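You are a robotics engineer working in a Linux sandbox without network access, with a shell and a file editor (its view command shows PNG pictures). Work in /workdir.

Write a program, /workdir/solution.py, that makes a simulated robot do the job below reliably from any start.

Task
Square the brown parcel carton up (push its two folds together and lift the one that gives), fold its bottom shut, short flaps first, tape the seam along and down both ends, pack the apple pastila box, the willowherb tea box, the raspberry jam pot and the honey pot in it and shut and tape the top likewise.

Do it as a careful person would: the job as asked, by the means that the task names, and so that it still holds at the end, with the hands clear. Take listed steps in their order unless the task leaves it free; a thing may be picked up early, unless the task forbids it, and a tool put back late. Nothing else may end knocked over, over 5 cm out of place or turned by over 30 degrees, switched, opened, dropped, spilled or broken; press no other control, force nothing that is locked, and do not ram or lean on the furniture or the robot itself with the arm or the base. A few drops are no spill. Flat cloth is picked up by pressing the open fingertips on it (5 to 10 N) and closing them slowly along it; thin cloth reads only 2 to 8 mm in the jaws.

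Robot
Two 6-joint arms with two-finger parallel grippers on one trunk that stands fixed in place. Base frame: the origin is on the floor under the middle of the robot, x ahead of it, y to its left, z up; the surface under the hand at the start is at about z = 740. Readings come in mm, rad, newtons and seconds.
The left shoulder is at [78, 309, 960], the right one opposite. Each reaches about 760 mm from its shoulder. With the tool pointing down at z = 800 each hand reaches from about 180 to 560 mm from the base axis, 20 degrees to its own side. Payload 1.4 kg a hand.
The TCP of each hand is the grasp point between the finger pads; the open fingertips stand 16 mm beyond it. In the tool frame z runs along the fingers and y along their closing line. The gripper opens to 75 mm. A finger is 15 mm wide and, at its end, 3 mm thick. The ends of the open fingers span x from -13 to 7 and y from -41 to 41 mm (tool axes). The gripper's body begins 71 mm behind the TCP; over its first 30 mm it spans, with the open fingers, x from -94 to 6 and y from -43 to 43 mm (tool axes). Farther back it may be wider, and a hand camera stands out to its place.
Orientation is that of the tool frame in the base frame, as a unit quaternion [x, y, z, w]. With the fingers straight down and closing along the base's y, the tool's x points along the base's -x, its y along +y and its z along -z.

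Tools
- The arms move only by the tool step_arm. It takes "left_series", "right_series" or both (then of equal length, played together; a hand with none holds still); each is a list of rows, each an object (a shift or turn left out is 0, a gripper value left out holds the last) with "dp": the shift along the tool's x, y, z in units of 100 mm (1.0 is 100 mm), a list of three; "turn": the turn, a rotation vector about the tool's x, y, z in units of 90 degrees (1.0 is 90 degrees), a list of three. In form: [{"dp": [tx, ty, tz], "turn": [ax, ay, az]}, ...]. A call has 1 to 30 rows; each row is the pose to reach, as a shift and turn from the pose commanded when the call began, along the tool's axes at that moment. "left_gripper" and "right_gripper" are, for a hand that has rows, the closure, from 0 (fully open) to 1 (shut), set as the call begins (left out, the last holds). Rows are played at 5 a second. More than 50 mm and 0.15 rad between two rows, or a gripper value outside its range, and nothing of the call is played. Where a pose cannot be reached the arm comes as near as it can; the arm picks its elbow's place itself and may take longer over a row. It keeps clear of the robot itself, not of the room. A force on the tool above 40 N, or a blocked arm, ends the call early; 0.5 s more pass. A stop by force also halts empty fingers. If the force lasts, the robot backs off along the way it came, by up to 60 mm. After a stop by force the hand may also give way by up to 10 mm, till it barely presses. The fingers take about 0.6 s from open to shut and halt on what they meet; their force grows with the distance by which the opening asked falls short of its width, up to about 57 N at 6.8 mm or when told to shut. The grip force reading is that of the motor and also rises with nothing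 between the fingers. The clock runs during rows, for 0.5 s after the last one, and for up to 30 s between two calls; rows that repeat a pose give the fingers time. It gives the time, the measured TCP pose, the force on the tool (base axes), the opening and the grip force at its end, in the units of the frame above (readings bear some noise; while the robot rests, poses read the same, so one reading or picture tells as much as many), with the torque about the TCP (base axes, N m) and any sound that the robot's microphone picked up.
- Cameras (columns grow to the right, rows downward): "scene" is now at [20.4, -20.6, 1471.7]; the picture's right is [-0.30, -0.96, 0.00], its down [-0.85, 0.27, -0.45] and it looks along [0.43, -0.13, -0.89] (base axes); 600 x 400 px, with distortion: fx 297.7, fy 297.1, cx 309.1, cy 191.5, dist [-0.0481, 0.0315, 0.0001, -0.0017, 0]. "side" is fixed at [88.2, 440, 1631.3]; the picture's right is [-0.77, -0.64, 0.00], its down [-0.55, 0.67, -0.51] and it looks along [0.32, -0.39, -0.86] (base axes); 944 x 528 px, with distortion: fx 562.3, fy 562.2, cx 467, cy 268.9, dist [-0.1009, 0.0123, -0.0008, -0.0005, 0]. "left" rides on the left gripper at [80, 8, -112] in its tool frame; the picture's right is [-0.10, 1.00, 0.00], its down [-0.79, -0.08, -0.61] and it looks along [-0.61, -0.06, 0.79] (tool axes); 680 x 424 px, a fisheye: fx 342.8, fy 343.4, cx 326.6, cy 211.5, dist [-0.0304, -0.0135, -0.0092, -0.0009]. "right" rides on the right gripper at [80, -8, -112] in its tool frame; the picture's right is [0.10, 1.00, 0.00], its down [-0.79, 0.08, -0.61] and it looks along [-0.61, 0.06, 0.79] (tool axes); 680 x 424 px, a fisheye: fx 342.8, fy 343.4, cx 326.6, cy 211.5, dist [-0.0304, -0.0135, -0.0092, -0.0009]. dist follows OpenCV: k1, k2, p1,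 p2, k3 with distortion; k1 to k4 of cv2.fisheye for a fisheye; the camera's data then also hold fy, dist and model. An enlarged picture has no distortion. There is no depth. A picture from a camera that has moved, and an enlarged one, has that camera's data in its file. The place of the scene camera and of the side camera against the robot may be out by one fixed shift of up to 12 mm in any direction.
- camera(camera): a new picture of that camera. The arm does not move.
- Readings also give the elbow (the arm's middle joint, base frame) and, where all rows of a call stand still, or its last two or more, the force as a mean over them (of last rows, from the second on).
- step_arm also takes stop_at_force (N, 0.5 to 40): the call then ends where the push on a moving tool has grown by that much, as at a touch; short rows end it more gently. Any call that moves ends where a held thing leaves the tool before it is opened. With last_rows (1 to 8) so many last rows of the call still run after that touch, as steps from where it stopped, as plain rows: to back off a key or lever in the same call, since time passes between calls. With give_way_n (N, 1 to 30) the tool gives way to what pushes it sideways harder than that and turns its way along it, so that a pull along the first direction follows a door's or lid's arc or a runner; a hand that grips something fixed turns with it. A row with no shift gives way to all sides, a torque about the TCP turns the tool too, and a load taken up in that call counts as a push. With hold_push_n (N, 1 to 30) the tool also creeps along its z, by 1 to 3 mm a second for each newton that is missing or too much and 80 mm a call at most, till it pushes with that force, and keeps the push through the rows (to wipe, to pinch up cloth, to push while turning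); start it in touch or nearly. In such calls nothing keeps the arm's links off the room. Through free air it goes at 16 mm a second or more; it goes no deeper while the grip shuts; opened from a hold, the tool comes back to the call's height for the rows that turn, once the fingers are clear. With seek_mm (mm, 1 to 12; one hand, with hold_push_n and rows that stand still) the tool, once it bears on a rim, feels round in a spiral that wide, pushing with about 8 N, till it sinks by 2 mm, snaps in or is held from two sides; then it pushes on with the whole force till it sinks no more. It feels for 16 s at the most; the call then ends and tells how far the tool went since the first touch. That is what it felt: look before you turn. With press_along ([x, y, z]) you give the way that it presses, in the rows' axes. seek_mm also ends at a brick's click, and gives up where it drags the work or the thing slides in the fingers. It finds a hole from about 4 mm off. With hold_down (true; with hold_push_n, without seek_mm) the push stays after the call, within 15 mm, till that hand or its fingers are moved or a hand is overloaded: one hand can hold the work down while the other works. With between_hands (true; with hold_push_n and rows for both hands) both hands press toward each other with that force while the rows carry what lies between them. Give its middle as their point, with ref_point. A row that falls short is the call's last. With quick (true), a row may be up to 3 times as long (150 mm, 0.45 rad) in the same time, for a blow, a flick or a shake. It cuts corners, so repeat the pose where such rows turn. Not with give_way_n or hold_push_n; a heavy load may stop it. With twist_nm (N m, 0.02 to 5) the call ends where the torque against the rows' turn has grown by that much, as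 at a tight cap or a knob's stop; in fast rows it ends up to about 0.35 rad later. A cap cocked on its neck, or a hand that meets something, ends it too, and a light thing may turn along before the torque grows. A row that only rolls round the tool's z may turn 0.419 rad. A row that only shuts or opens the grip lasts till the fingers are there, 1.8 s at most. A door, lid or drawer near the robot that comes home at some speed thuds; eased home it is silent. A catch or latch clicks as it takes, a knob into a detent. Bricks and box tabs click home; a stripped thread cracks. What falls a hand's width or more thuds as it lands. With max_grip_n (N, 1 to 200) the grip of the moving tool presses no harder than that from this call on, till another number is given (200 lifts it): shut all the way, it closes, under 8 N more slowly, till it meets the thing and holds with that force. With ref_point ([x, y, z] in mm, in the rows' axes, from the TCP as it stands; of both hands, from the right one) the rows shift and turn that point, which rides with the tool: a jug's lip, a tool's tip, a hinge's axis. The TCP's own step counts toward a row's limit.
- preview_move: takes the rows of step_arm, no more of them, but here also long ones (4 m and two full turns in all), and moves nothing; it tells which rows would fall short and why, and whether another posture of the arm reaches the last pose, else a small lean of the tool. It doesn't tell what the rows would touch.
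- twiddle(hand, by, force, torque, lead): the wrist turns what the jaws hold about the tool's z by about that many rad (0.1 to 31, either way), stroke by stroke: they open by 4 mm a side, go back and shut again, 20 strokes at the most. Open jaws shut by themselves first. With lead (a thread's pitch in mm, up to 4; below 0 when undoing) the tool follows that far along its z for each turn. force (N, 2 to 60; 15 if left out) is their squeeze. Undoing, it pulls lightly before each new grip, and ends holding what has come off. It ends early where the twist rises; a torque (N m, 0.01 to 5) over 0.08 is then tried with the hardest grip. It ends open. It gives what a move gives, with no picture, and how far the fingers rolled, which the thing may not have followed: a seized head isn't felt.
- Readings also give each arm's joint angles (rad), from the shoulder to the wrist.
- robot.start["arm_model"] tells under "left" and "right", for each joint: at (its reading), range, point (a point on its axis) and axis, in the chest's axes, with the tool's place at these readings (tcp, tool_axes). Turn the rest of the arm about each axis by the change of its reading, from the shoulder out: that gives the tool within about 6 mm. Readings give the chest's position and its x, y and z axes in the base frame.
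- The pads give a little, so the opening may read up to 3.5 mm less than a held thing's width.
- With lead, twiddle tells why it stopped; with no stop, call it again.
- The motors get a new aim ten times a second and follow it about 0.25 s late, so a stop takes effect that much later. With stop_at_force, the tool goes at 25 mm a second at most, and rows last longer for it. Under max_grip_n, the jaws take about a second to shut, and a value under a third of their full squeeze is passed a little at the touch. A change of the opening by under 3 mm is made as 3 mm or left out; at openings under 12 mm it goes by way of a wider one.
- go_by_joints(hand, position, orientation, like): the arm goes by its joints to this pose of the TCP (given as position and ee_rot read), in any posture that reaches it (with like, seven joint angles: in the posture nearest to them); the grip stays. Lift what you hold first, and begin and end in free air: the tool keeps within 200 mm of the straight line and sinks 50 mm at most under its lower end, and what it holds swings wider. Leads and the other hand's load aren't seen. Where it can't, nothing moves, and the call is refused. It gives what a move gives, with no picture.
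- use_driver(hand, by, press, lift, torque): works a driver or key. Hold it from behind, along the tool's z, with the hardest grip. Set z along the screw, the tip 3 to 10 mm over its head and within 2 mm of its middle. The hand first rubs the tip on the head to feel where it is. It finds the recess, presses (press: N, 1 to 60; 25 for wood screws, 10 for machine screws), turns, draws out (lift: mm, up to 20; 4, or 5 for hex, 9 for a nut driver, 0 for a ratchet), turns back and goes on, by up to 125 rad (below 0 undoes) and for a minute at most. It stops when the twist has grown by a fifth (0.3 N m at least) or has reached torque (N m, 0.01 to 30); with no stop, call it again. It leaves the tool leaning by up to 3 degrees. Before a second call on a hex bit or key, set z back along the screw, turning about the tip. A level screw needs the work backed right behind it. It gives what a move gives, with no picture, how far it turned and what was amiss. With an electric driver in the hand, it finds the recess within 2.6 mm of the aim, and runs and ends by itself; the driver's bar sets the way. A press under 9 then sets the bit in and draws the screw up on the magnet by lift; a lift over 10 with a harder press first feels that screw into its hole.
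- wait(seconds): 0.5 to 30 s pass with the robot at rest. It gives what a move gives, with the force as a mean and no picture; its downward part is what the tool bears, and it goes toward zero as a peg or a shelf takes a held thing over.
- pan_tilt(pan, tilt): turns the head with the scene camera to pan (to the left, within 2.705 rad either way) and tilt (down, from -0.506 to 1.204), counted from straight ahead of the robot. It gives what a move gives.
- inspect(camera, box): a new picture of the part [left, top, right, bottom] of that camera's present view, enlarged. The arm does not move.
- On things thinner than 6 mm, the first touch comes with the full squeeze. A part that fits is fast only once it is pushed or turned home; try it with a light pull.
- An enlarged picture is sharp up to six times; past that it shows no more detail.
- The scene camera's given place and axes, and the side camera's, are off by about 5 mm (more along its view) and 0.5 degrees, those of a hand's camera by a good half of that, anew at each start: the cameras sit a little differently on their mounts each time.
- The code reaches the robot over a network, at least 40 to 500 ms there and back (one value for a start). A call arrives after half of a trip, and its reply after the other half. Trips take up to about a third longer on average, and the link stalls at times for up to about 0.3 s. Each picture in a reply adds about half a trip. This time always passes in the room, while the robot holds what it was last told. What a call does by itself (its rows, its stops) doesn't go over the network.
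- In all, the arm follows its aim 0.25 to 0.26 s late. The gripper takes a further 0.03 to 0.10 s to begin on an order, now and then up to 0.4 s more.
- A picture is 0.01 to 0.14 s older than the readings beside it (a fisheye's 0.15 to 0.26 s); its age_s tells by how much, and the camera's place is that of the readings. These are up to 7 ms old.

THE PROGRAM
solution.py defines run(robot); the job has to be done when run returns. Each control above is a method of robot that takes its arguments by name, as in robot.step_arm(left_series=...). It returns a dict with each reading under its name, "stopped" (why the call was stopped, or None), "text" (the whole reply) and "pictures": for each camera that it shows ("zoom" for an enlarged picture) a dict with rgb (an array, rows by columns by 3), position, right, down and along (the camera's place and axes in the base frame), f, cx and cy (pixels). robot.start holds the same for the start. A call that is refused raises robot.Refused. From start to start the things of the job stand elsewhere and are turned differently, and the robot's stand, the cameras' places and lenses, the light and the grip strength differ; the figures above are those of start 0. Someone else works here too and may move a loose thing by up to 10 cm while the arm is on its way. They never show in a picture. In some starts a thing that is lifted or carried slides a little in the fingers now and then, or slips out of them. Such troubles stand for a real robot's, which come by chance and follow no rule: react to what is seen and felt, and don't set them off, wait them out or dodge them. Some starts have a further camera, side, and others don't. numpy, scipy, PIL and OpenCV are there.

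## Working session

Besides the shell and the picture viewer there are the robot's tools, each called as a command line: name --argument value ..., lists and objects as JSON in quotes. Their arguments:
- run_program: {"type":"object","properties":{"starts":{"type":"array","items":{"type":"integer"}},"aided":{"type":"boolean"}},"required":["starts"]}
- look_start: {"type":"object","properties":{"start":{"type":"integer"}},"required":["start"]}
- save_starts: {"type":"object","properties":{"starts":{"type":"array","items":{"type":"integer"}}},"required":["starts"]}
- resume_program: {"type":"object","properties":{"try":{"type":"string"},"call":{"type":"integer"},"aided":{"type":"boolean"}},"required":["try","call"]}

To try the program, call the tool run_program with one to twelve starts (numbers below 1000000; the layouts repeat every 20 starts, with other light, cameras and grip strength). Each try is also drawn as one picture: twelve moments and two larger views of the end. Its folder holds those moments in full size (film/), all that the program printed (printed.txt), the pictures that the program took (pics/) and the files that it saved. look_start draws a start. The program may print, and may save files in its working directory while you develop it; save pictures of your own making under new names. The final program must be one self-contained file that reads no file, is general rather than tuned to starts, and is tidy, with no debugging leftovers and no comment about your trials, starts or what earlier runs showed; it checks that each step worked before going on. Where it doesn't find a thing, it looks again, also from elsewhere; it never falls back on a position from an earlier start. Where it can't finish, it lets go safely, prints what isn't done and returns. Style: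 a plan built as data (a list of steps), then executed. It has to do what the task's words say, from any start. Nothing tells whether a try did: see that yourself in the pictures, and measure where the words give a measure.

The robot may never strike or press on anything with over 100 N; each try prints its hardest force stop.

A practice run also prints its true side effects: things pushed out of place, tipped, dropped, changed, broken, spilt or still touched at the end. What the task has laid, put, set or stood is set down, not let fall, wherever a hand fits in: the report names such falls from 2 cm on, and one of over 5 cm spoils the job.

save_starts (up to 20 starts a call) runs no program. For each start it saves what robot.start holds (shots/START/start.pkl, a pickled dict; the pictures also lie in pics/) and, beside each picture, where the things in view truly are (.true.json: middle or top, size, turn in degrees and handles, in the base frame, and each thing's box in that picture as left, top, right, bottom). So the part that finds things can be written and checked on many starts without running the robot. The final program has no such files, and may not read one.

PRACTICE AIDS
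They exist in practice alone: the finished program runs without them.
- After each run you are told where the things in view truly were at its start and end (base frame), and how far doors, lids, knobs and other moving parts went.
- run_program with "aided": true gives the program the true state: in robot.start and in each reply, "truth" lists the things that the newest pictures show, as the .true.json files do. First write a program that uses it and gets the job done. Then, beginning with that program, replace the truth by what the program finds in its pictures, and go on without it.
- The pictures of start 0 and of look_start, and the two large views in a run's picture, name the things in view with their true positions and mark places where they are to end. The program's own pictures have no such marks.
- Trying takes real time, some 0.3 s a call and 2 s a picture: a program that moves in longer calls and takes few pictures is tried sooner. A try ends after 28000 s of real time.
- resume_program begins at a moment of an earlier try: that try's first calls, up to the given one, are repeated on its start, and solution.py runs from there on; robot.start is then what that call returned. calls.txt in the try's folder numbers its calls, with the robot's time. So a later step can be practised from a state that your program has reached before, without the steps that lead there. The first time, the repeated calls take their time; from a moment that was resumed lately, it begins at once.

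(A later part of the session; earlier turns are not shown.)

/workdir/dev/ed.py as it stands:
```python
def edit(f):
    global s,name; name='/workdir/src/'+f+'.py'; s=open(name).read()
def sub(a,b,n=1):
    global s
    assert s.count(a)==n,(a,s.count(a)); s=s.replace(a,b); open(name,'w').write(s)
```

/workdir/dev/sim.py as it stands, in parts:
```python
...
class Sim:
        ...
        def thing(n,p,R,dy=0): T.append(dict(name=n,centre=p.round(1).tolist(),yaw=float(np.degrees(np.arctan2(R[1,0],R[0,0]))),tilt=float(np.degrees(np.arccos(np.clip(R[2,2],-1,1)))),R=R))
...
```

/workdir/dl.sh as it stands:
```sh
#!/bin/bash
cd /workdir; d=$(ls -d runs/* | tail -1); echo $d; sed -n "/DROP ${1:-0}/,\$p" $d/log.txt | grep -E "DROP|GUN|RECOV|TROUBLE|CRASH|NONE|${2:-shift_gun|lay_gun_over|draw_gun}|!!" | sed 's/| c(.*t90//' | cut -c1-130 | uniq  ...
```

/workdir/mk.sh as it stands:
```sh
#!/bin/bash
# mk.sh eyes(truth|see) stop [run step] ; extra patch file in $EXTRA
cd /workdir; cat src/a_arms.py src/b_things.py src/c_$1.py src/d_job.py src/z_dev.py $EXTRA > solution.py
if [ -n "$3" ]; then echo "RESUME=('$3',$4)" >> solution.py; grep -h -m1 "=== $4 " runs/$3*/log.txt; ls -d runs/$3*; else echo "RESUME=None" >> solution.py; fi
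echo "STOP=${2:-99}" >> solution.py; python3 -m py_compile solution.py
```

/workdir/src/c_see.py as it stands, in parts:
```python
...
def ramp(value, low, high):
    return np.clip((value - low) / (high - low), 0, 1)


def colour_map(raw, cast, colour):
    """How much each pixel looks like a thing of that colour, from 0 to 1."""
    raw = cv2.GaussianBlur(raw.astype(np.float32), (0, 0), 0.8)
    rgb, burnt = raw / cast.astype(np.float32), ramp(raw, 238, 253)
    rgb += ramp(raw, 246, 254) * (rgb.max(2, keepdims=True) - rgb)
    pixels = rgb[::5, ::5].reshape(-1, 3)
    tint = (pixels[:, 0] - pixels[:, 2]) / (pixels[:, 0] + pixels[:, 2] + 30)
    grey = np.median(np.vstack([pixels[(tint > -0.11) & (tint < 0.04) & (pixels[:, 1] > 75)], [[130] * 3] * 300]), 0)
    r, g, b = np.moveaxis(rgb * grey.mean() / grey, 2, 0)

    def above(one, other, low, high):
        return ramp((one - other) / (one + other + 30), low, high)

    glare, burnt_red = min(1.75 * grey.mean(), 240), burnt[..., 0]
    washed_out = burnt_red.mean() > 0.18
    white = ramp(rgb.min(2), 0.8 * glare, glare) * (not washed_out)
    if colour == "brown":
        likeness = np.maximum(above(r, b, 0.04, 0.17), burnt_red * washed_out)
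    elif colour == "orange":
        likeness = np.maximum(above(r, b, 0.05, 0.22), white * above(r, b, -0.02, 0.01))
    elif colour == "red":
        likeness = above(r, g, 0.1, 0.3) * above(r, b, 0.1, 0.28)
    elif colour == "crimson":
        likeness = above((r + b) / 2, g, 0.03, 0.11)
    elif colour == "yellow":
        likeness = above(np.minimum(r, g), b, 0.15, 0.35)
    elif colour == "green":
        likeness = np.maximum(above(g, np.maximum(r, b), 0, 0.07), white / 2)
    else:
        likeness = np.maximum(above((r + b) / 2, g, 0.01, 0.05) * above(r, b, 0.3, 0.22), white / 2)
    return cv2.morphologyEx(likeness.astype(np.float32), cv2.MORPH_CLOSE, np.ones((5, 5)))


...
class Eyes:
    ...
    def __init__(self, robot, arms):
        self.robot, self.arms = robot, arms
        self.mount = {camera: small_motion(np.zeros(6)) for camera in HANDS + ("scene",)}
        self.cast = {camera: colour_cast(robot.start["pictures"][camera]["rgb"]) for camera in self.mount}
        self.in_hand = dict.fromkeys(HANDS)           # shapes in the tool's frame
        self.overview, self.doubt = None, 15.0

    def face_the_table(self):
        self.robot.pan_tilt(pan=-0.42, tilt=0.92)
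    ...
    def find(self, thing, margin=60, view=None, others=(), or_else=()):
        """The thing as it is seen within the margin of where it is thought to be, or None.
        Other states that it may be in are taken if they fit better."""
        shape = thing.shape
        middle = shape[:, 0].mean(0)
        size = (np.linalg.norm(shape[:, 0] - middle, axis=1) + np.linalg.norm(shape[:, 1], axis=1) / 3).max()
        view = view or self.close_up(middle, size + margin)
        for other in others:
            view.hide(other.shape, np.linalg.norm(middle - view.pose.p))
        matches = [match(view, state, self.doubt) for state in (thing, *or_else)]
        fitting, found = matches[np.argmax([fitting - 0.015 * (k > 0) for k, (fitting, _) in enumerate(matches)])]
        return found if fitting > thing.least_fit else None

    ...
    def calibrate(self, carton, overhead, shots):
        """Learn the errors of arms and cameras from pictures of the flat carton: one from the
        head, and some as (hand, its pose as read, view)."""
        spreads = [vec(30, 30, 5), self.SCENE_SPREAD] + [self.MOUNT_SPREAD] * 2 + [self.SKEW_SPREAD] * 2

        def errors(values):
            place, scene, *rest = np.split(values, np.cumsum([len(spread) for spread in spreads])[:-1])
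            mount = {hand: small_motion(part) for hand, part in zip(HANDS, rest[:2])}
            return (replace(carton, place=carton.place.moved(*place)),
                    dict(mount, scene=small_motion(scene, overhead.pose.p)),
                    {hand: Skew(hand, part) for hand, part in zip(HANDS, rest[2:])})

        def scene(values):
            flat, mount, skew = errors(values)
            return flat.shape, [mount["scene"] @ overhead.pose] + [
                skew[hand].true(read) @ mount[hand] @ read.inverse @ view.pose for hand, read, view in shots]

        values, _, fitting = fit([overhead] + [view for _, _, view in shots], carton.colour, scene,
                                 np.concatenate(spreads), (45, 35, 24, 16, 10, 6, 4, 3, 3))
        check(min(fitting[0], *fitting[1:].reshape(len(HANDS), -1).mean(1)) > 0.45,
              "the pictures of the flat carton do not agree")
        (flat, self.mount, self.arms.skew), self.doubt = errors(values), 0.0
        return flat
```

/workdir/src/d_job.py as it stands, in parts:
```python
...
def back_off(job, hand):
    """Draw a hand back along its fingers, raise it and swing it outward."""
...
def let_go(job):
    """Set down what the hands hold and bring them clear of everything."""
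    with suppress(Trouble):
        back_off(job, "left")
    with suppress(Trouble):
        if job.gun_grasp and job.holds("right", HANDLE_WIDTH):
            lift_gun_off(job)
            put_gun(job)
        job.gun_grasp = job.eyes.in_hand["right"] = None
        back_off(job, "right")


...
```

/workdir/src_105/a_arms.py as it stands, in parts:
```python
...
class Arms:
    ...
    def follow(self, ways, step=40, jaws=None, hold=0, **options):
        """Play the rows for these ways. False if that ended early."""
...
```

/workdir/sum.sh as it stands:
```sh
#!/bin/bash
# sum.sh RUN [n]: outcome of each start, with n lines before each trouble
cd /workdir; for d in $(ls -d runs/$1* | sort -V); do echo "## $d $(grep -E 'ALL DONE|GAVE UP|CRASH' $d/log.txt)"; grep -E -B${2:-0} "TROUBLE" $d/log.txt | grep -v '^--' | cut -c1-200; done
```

View /workdir/view/a.png

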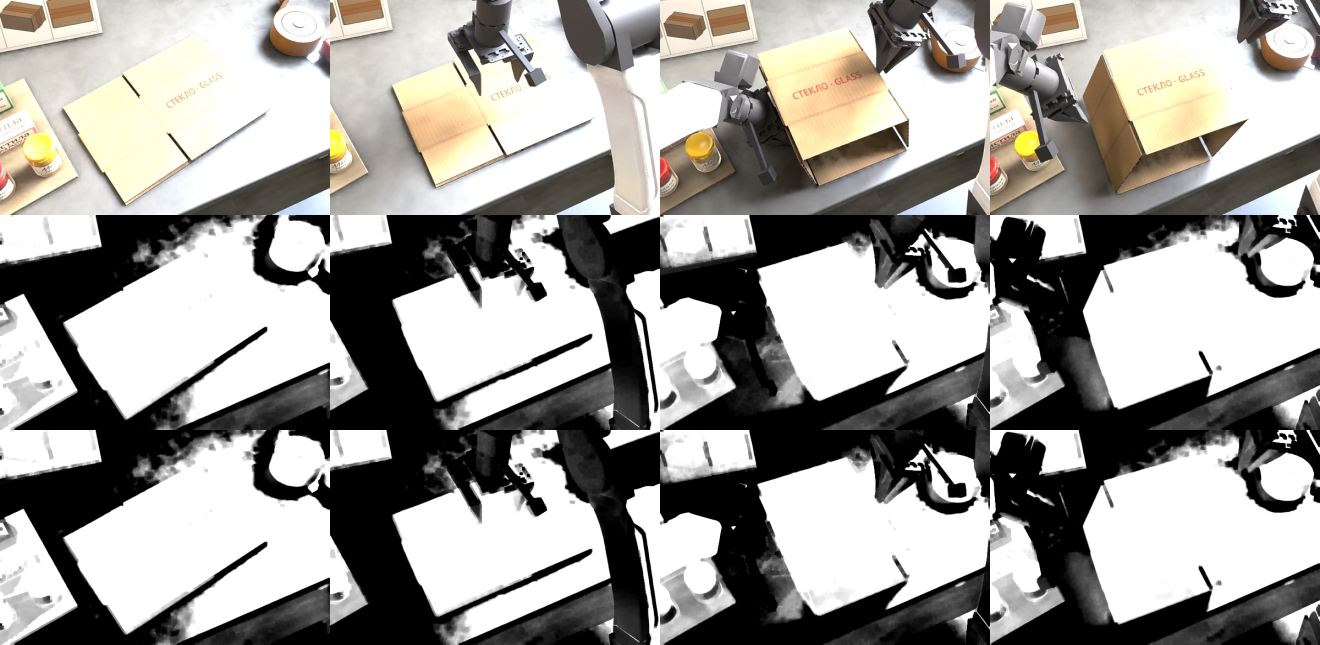

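```bash
cd /workdir && cat > /tmp/e.py <<'E'
exec(open('/workdir/dev/ed.py').read()); edit('c_see')
sub('''    """How much each pixel looks like a thing of that colour, from 0 to 1."""''','''    """How much each pixel looks like a thing of that colour, from 0 to 1; no number where it is all burnt out."""''')
sub('''    glare, burnt_red = min(1.75 * grey.mean(), 240), burnt[..., 0]
    washed_out = burnt_red.mean() > 0.18
    white = ramp(rgb.min(2), 0.8 * glare, glare) * (not washed_out)
''','''    glare, washed_out = min(1.75 * grey.mean(), 240), burnt[..., 0].mean() > 0.18
    white, blank = ramp(rgb.min(2), 0.8 * glare, glare) * (not washed_out), burnt.min(2) * washed_out
''')
sub('''np.maximum(above(r, b, 0.04, 0.17), burnt_red * washed_out)''','''np.max([above(r, b, 0.04, 0.17), burnt[..., 0] * above(r, b, 0.01, 0.05) * washed_out, blank / 2], 0)''')
sub('''    return cv2.morphologyEx(likeness.astype(np.float32), cv2.MORPH_CLOSE, np.ones((5, 5)))''','''    likeness = cv2.morphologyEx(likeness.astype(np.float32), cv2.MORPH_CLOSE, np.ones((5, 5)))
    return np.where(cv2.erode(blank, np.ones((17, 17))) > 0.5, np.nan, likeness)''')
sub('''    rgb += ramp(raw, 246, 254) * (rgb.max(2, keepdims=True) - rgb)
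''','')
sub('''    r, g, b = np.moveaxis(rgb * grey.mean() / grey, 2, 0)
''','''    even = rgb * grey.mean() / grey
    r, g, b = np.moveaxis(even + ramp(raw, 246, 254) * (even.max(2, keepdims=True) - even), 2, 0)
''')
sub("ramp(rgb.min(2), 0.8","ramp(np.maximum(rgb.min(2), raw.min(2)), 0.8")
E
python3 /tmp/e.py; ls -d runs/*start21; (echo 116_start2070; echo 116_start2036; echo 089_start21) | N=40 OMP_NUM_THREADS=1 xargs -P2 -n1 python3 dev/ab.py 2>&1 | tail -30
```

```text
runs/085_start21
runs/089_start21
runs/090_start21
runs/091_start21
runs/092_start21
116_start2070 199 / 199 fit 0.730>0.776 cal 0.76/0.94/0.99 0.64/0.96/0.99 d0.5; 43:tape/s 0.46>0.49 0mm; 80:carton/s 0.58>0.71 0mm; 81:carton/s 0.61>0.64 0mm; 92:carton/s 0.60>0.79 0mm; 92:carton/s 0.62>0.83 0mm; 92:carton/s 0.62>0.83 0mm; 101:carton/s 0.59>0.70 0mm; 102:carton/s 0.54>0.67 0mm; 113:carton/s 0.57>0.76 0mm; 113:carton/s 0.57>0.76 0mm; 113:carton/s 0.58>0.77 0mm; 135:carton/s 0.63>0.61 0mm; 135:carton/s 0.55>0.73 0mm; 143:carton/s 0.61>0.74 0mm; 144:carton/s 0.61>0.63 0mm; 155:carton/s 0.61>0.81 0mm; 155:carton/s 0.61>0.81 0mm; 155:carton/s 0.62>0.81 0mm; 177:carton/s 0.62>0.82 0mm; 177:carton/s 0.38>0.63 0mm; 177:carton/s 0.61>0.64 0mm; 177:carton/s 0.61>0.81 0mm; 177:carton/s 0.61>0.81 0mm; 177:carton/s 0.62>0.81 0mm; 177:carton/s 0.56>0.81 0mm 26
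116_start2036 623 / 623 fit 0.792>0.786 cal 1.00/0.55/0.98 1.00/0.89/0.98 d2.4; 195:tape/s 0.48>0.34 0mm; 195:tape/s 0.50>0.29 0mm; 300:tea/l 0.45>0.52 0mm; 419:tape/s 0.48>0.48 0mm; 419:tape/s 0.48>0.48 0mm; 452:tape/s 0.49>0.48 0mm; 487:tape/s 0.50>0.46 0mm; 487:tape/s 0.49>0.28 0mm; 487:tape/s 0.47>0.48 0mm; 487:tape/s 0.47>0.48 0mm; 523:tape/s 0.47>0.51 0mm; 557:tape/s 0.49>0.28 0mm; 557:tape/s 0.48>0.48 0mm; 591:tape/s 0.44>0.50 0mm 15
089_start21 167 / 167 fit 0.858>0.861 cal 1.00/0.92/0.58 1.00/0.92/0.77 d0.6 1
```

```bash
cd /workdir && cat > /tmp/e.py <<'E'
exec(open('/workdir/dev/ed.py').read()); edit('c_see')
sub('''        self.overview, self.doubt = None, 15.0
''','''        self.overview, self.doubt = None, 15.0
        self.clarity = 0.6                            # the share of an outline that shows in this light
''')
sub("if fitting > thing.least_fit else None","if fitting > thing.least_fit * (1 + self.clarity) / 2 else None")
sub("self.doubt = errors(values), 0.0","self.doubt, self.clarity = errors(values), 0.0, fitting[0]")
edit('d_job')
sub('''    with suppress(Trouble):
        back_off(job, "left")
''','''    with suppress(Trouble):
        if not job.gun_grasp:
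            job.arms.follow({"right": [job.arms.goal["right"].slack]})
        back_off(job, "left")
''')
E
python3 /tmp/e.py; ./mk.sh see
```

```text
(no output)
```

run_program --starts '[2070,2036,57]' --aided true

```text
start 2070: the program ran to its end; ended at 593 s after 253 calls; force stops 0; side effects: none; picture: runs/117_start2070/film.png
truly, at the start (base frame, mm): brown parcel carton middle [439.0, -137.0, 742.0], turned -79.0 degrees; apple pastila box middle [507.0, 97.0, 765.0], turned -80.0 degrees; brown parcel carton inside top [396.0, -146.0, 813.0], turned -79.0 degrees; willowherb tea box middle [590.0, 111.0, 783.0], turned -80.0 degrees; raspberry jam pot middle [413.0, 126.0, 785.0], turned -80.0 degrees; honey pot middle [428.0, 39.0, 785.0], turned -80.0 degrees; brown parcel carton left bottom flap middle [353.0, -123.0, 748.0], turned to 0.0 degrees (shut 90.0, open 0.0); brown parcel carton front bottom flap middle [355.0, -154.0, 742.0], turned to 0.0 degrees (shut 90.0, open 0.0); brown parcel carton left wall middle [434.0, -107.0, 748.0], turned to 2.0 degrees (shut 90.0, open 0.0); brown parcel carton back bottom flap middle [382.0, -291.0, 751.0], turned to 0.0 degrees (shut 90.0, open 0.0); brown parcel carton right bottom flap middle [392.0, -320.0, 744.0], turned to -0.0 degrees (shut 90.0, open 0.0); brown parcel carton back wall middle [467.0, -274.0, 751.0], turned to 178.0 degrees (shut 90.0, open 0.0); brown parcel carton left top flap middle [514.0, -91.0, 748.0], turned to 0.0 degrees (shut 90.0, open 0.0); brown parcel carton right wall middle [473.0, -304.0, 744.0], turned to 2.0 degrees (shut 90.0, open 0.0); brown parcel carton front top flap middle [524.0, -120.0, 742.0], turned to 0.0 degrees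 (shut 90.0, open 0.0); brown parcel carton back top flap middle [552.0, -257.0, 751.0], turned to 0.0 degrees (shut 90.0, open 0.0)
truly, at the end (base frame, mm): brown parcel carton middle [372.0, -178.0, 861.0], turned -90.0 degrees; apple pastila box middle [507.0, 97.0, 765.0], turned -80.0 degrees; brown parcel carton inside top [444.0, -179.0, 906.0], turned -90.0 degrees; willowherb tea box middle [590.0, 111.0, 783.0], turned -80.0 degrees; raspberry jam pot middle [413.0, 126.0, 785.0], turned -80.0 degrees; honey pot middle [428.0, 39.0, 785.0], turned -80.0 degrees; radio tuning knob middle [390.0, -803.0, 946.0], turned to 0.0 degrees (shut 0.0, open 270.0); red tape gun middle [431.0, -602.0, 769.0], turned 39.0 degrees; radio volume knob middle [437.0, -802.0, 946.0], turned to 0.0 degrees (shut 0.0, open 270.0); brown parcel carton right wall middle [443.0, -281.0, 861.0], turned to 89.7 degrees (shut 90.0, open 0.0); radio middle [490.0, -853.0, 986.0], turned -179.0 degrees; brown parcel carton right bottom flap middle [443.0, -245.0, 911.0], turned to 85.4 degrees (shut 90.0, open 0.0); brown parcel carton right top flap middle [443.0, -281.0, 779.0], turned to -0.0 degrees (shut 90.0, open 0.0); brown parcel carton front bottom flap middle [395.0, -179.0, 940.0], turned to 39.7 degrees (shut 90.0, open 0.0)
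truly, parts that move: brown parcel carton left bottom flap turns from 90 (shut) to 0 (open) degrees: 0 at the start, -1 to 104.4 on the way, 85.8 at the end; brown parcel carton front bottom flap turns from 90 (shut) to 0 (open) degrees: 0 at the start, -1.4 to 72.7 on the way, 39.7 at the end; brown parcel carton left wall turns from 90 (shut) to 0 (open) degrees: 2 at the start, 2 to 135 on the way, 89.7 at the end; brown parcel carton back bottom flap turns from 90 (shut) to 0 (open) degrees: 0 at the start, -3 to 77.9 on the way, 36.4 at the end; brown parcel carton right bottom flap turns from 90 (shut) to 0 (open) degrees: -0 at the start, -0 to 109 on the way, 85.4 at the end; brown parcel carton back wall turns from 90 (shut) to 0 (open) degrees: 178 at the start, 45 to 178 on the way, 90.3 at the end; brown parcel carton left top flap turns from 90 (shut) to 0 (open) degrees: 0 at the start, 0 to 1.5 on the way, 1.3 at the end; brown parcel carton right wall turns from 90 (shut) to 0 (open) degrees: 2 at the start, 2 to 135 on the way, 89.7 at the end

start 2036: the program ran to its end; ended at 943 s after 458 calls; force stops 0; side effects: none; picture: runs/117_start2036/film.png
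truly, at the start (base frame, mm): brown parcel carton middle [418.0, -167.0, 742.0], turned -98.0 degrees; apple pastila box middle [489.0, 128.0, 765.0], turned -94.0 degrees; brown parcel carton inside top [374.0, -162.0, 813.0], turned -98.0 degrees; willowherb tea box middle [573.0, 122.0, 783.0], turned -94.0 degrees; raspberry jam pot middle [404.0, 178.0, 785.0], turned -94.0 degrees; honey pot middle [398.0, 90.0, 785.0], turned -94.0 degrees; brown parcel carton left bottom flap middle [340.0, -127.0, 748.0], turned to 0.0 degrees (shut 90.0, open 0.0); brown parcel carton front bottom flap middle [332.0, -156.0, 742.0], turned to 0.0 degrees (shut 90.0, open 0.0); brown parcel carton left wall middle [422.0, -138.0, 748.0], turned to 2.0 degrees (shut 90.0, open 0.0); brown parcel carton back bottom flap middle [314.0, -295.0, 751.0], turned to 0.0 degrees (shut 90.0, open 0.0); parcel goods board middle [481.0, 128.0, 744.0], turned -94.0 degrees; brown parcel carton left top flap middle [504.0, -148.0, 748.0], turned to 0.0 degrees (shut 90.0, open 0.0); brown parcel carton back wall middle [400.0, -306.0, 751.0], turned to 178.0 degrees (shut 90.0, open 0.0); brown parcel carton front top flap middle [503.0, -179.0, 742.0], turned to 0.0 degrees (shut 90.0, open 0.0); brown parcel carton back top flap middle [485.0, -317.0, 751.0], turned to 0.0 degrees (shut 90.0, open 0.0)
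truly, at the end (base frame, mm): brown parcel carton middle [510.0, -187.0, 792.0], turned -92.0 degrees; apple pastila box middle [406.0, -139.0, 765.0], turned -91.0 degrees; brown parcel carton inside top [438.0, -185.0, 748.0], turned -92.0 degrees; willowherb tea box middle [465.0, -128.0, 782.0], turned -93.0 degrees; raspberry jam pot middle [401.0, -240.0, 784.0], turned -80.0 degrees; honey pot middle [470.0, -242.0, 784.0], turned 99.0 degrees; radio tuning knob middle [391.0, -803.0, 946.0], turned to 0.0 degrees (shut 0.0, open 270.0); radio volume knob middle [438.0, -803.0, 946.0], turned to 0.0 degrees (shut 0.0, open 270.0); red tape gun middle [487.0, -552.0, 769.0], turned -26.0 degrees; radio middle [490.0, -854.0, 986.0], turned 180.0 degrees; brown parcel carton right wall middle [434.0, -286.0, 792.0], turned to 89.9 degrees (shut 90.0, open 0.0); brown parcel carton right top flap middle [436.0, -251.0, 839.0], turned to 90.0 degrees (shut 90.0, open 0.0)
truly, parts that move: brown parcel carton left bottom flap turns from 90 (shut) to 0 (open) degrees: 0 at the start, -1 to 106.3 on the way, 89.7 at the end; brown parcel carton front bottom flap turns from 90 (shut) to 0 (open) degrees: 0 at the start, -0.4 to 90.3 on the way, 90 at the end; brown parcel carton left wall turns from 90 (shut) to 0 (open) degrees: 2 at the start, 2 to 135 on the way, 89.9 at the end; brown parcel carton back bottom flap turns from 90 (shut) to 0 (open) degrees: 0 at the start, -6 to 90.3 on the way, 90 at the end; brown parcel carton left top flap turns from 90 (shut) to 0 (open) degrees: 0 at the start, -1.8 to 106.4 on the way, 90 at the end; brown parcel carton back wall turns from 90 (shut) to 0 (open) degrees: 178 at the start, 45 to 178 on the way, 90.1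 at the end; brown parcel carton front top flap turns from 90 (shut) to 0 (open) degrees: 0 at the start, -3.3 to 90.3 on the way, 90.3 at the end; brown parcel carton back top flap turns from 90 (shut) to 0 (open) degrees: 0 at the start, -0.8 to 90.3 on the way, 90.3 at the end

start 57: the program ran to its end; ended at 935 s after 453 calls; force stops 0; side effects: none; picture: runs/117_start57/film.png
truly, at the start (base frame, mm): brown parcel carton middle [422.0, -179.0, 742.0], turned -71.0 degrees; apple pastila box middle [528.0, 114.0, 765.0], turned -119.0 degrees; brown parcel carton inside top [380.0, -194.0, 813.0], turned -71.0 degrees; willowherb tea box middle [602.0, 74.0, 783.0], turned -119.0 degrees; raspberry jam pot middle [472.0, 195.0, 785.0], turned -119.0 degrees; honey pot middle [430.0, 118.0, 785.0], turned -119.0 degrees; brown parcel carton left bottom flap middle [334.0, -178.0, 748.0], turned to 0.0 degrees (shut 90.0, open 0.0); brown parcel carton front bottom flap middle [341.0, -208.0, 742.0], turned to 0.0 degrees (shut 90.0, open 0.0); brown parcel carton left wall middle [412.0, -151.0, 748.0], turned to 2.0 degrees (shut 90.0, open 0.0); brown parcel carton back bottom flap middle [387.0, -340.0, 751.0], turned to 0.0 degrees (shut 90.0, open 0.0); brown parcel carton back wall middle [468.0, -311.0, 751.0], turned to 178.0 degrees (shut 90.0, open 0.0); brown parcel carton left top flap middle [490.0, -124.0, 748.0], turned to 0.0 degrees (shut 90.0, open 0.0); brown parcel carton front top flap middle [504.0, -151.0, 742.0], turned to 0.0 degrees (shut 90.0, open 0.0); brown parcel carton back top flap middle [550.0, -283.0, 751.0], turned to 0.0 degrees (shut 90.0, open 0.0); red tape gun middle [452.0, -572.0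, 769.0], turned -2.0 degrees
truly, at the end (base frame, mm): brown parcel carton middle [508.0, -184.0, 792.0], turned -88.0 degrees; apple pastila box middle [402.0, -142.0, 765.0], turned -88.0 degrees; brown parcel carton inside top [436.0, -186.0, 748.0], turned -88.0 degrees; willowherb tea box middle [465.0, -130.0, 782.0], turned -88.0 degrees; raspberry jam pot middle [407.0, -245.0, 784.0], turned -100.0 degrees; honey pot middle [466.0, -242.0, 784.0], turned 80.0 degrees; radio tuning knob middle [391.0, -803.0, 946.0], turned to 0.0 degrees (shut 0.0, open 270.0); radio volume knob middle [438.0, -803.0, 946.0], turned to 0.0 degrees (shut 0.0, open 270.0); red tape gun middle [453.0, -576.0, 769.0], turned -2.0 degrees; radio middle [490.0, -854.0, 986.0], turned 180.0 degrees; brown parcel carton right wall middle [439.0, -288.0, 792.0], turned to 89.8 degrees (shut 90.0, open 0.0); brown parcel carton right top flap middle [438.0, -252.0, 839.0], turned to 90.0 degrees (shut 90.0, open 0.0)
truly, parts that move: brown parcel carton left bottom flap turns from 90 (shut) to 0 (open) degrees: 0 at the start, -0.8 to 102.5 on the way, 89.7 at the end; brown parcel carton front bottom flap turns from 90 (shut) to 0 (open) degrees: 0 at the start, -1.4 to 90.3 on the way, 90 at the end; brown parcel carton left wall turns from 90 (shut) to 0 (open) degrees: 2 at the start, 2 to 135 on the way, 89.8 at the end; brown parcel carton back bottom flap turns from 90 (shut) to 0 (open) degrees: 0 at the start, -3 to 90.3 on the way, 90 at the end; brown parcel carton back wall turns from 90 (shut) to 0 (open) degrees: 178 at the start, 45 to 178 on the way, 90.2 at the end; brown parcel carton left top flap turns from 90 (shut) to 0 (open) degrees: 0 at the start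, 0 to 102.8 on the way, 90 at the end; brown parcel carton front top flap turns from 90 (shut) to 0 (open) degrees: 0 at the start, -2.2 to 90.3 on the way, 90.3 at the end; brown parcel carton back top flap turns from 90 (shut) to 0 (open) degrees: 0 at the start, -1.2 to 90.3 on the way, 90.3 at the end
```

```bash
cd /workdir && R=$(ls runs | tail -1 | cut -c1-3); ./sum.sh $R 1 | sed 's/| c(.*t90//; s/; the commanded.*//' | cut -c1-150
```

```text
## runs/117_start57 === 48 @451 ALL DONE t=931
## runs/117_start2036 === 48 @456 ALL DONE t=939
## runs/117_start2070 GAVE UP
[98] park:946 R(190,-571,974) e(-1,1,0) F(-1,3,-2) o15 | c(413,-240,742) y0 t0 rw92
TROUBLE square the carton up: the carton is not seen as it should be
[107] park:946 R(190,-573,973) e(-1,0,-1) F(-2,3,-1) o15 | c(413,-240,742) y0 t0 rw92
TROUBLE square the carton up: the carton is not seen as it should be
[189] lay_gun_over:1349 R(709,-496,869) e(0,3,4) F(-6,3,-1) o0  bb36 rb85
TROUBLE shut and tape the bottom: the right hand is held up
[200] lay_gun_over:1349 R(686,-446,858) e(1,-3,1) F(-6,2,-1) o0  bb36 fb40 rb85
TROUBLE shut and tape the bottom: the right hand is held up
[214] lay_gun_over:1349 R(679,-472,858) e(-1,0,2) F(-8,1,0) o0  bb36 rb85
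TROUBLE shut and tape the bottom: the right hand is held up
[224] lay_gun_over:1349 R(689,-448,858) e(-2,0,1) F(-7,3,1) o0  bb36 fb40 rb85
TROUBLE shut and tape the bottom: the right hand is held up
[234] lay_gun_over:1349 R(692,-446,863) e(1,2,6) F(-7,2,1) o0  bb36 fb40 rb85
TROUBLE shut and tape the bottom: the right hand is held up
[244] lay_gun_over:1349 R(691,-444,864) e(1,1,7) F(6,-2,0) o0  bb36 fb40 rb85
TROUBLE shut and tape the bottom: the right hand is held up
```

```bash
cd /workdir && ls runs | tail -5 && wc -l src/*.py && cat final.sh
```

```text
116_start2070
116_start2092
117_start2036
117_start2070
117_start57
  377 src/a_arms.py
  197 src/b_things.py
  298 src/c_see.py
  890 src/d_job.py
   99 src/z_dev.py
 1861 total
#!/bin/bash
cd /workdir; cat src/a_arms.py src/b_things.py src/c_see.py src/d_job.py | grep -v '# DEV' > solution.py; python3 -m py_compile solution.py; wc -l solution.py; md5sum solution.py; date
```

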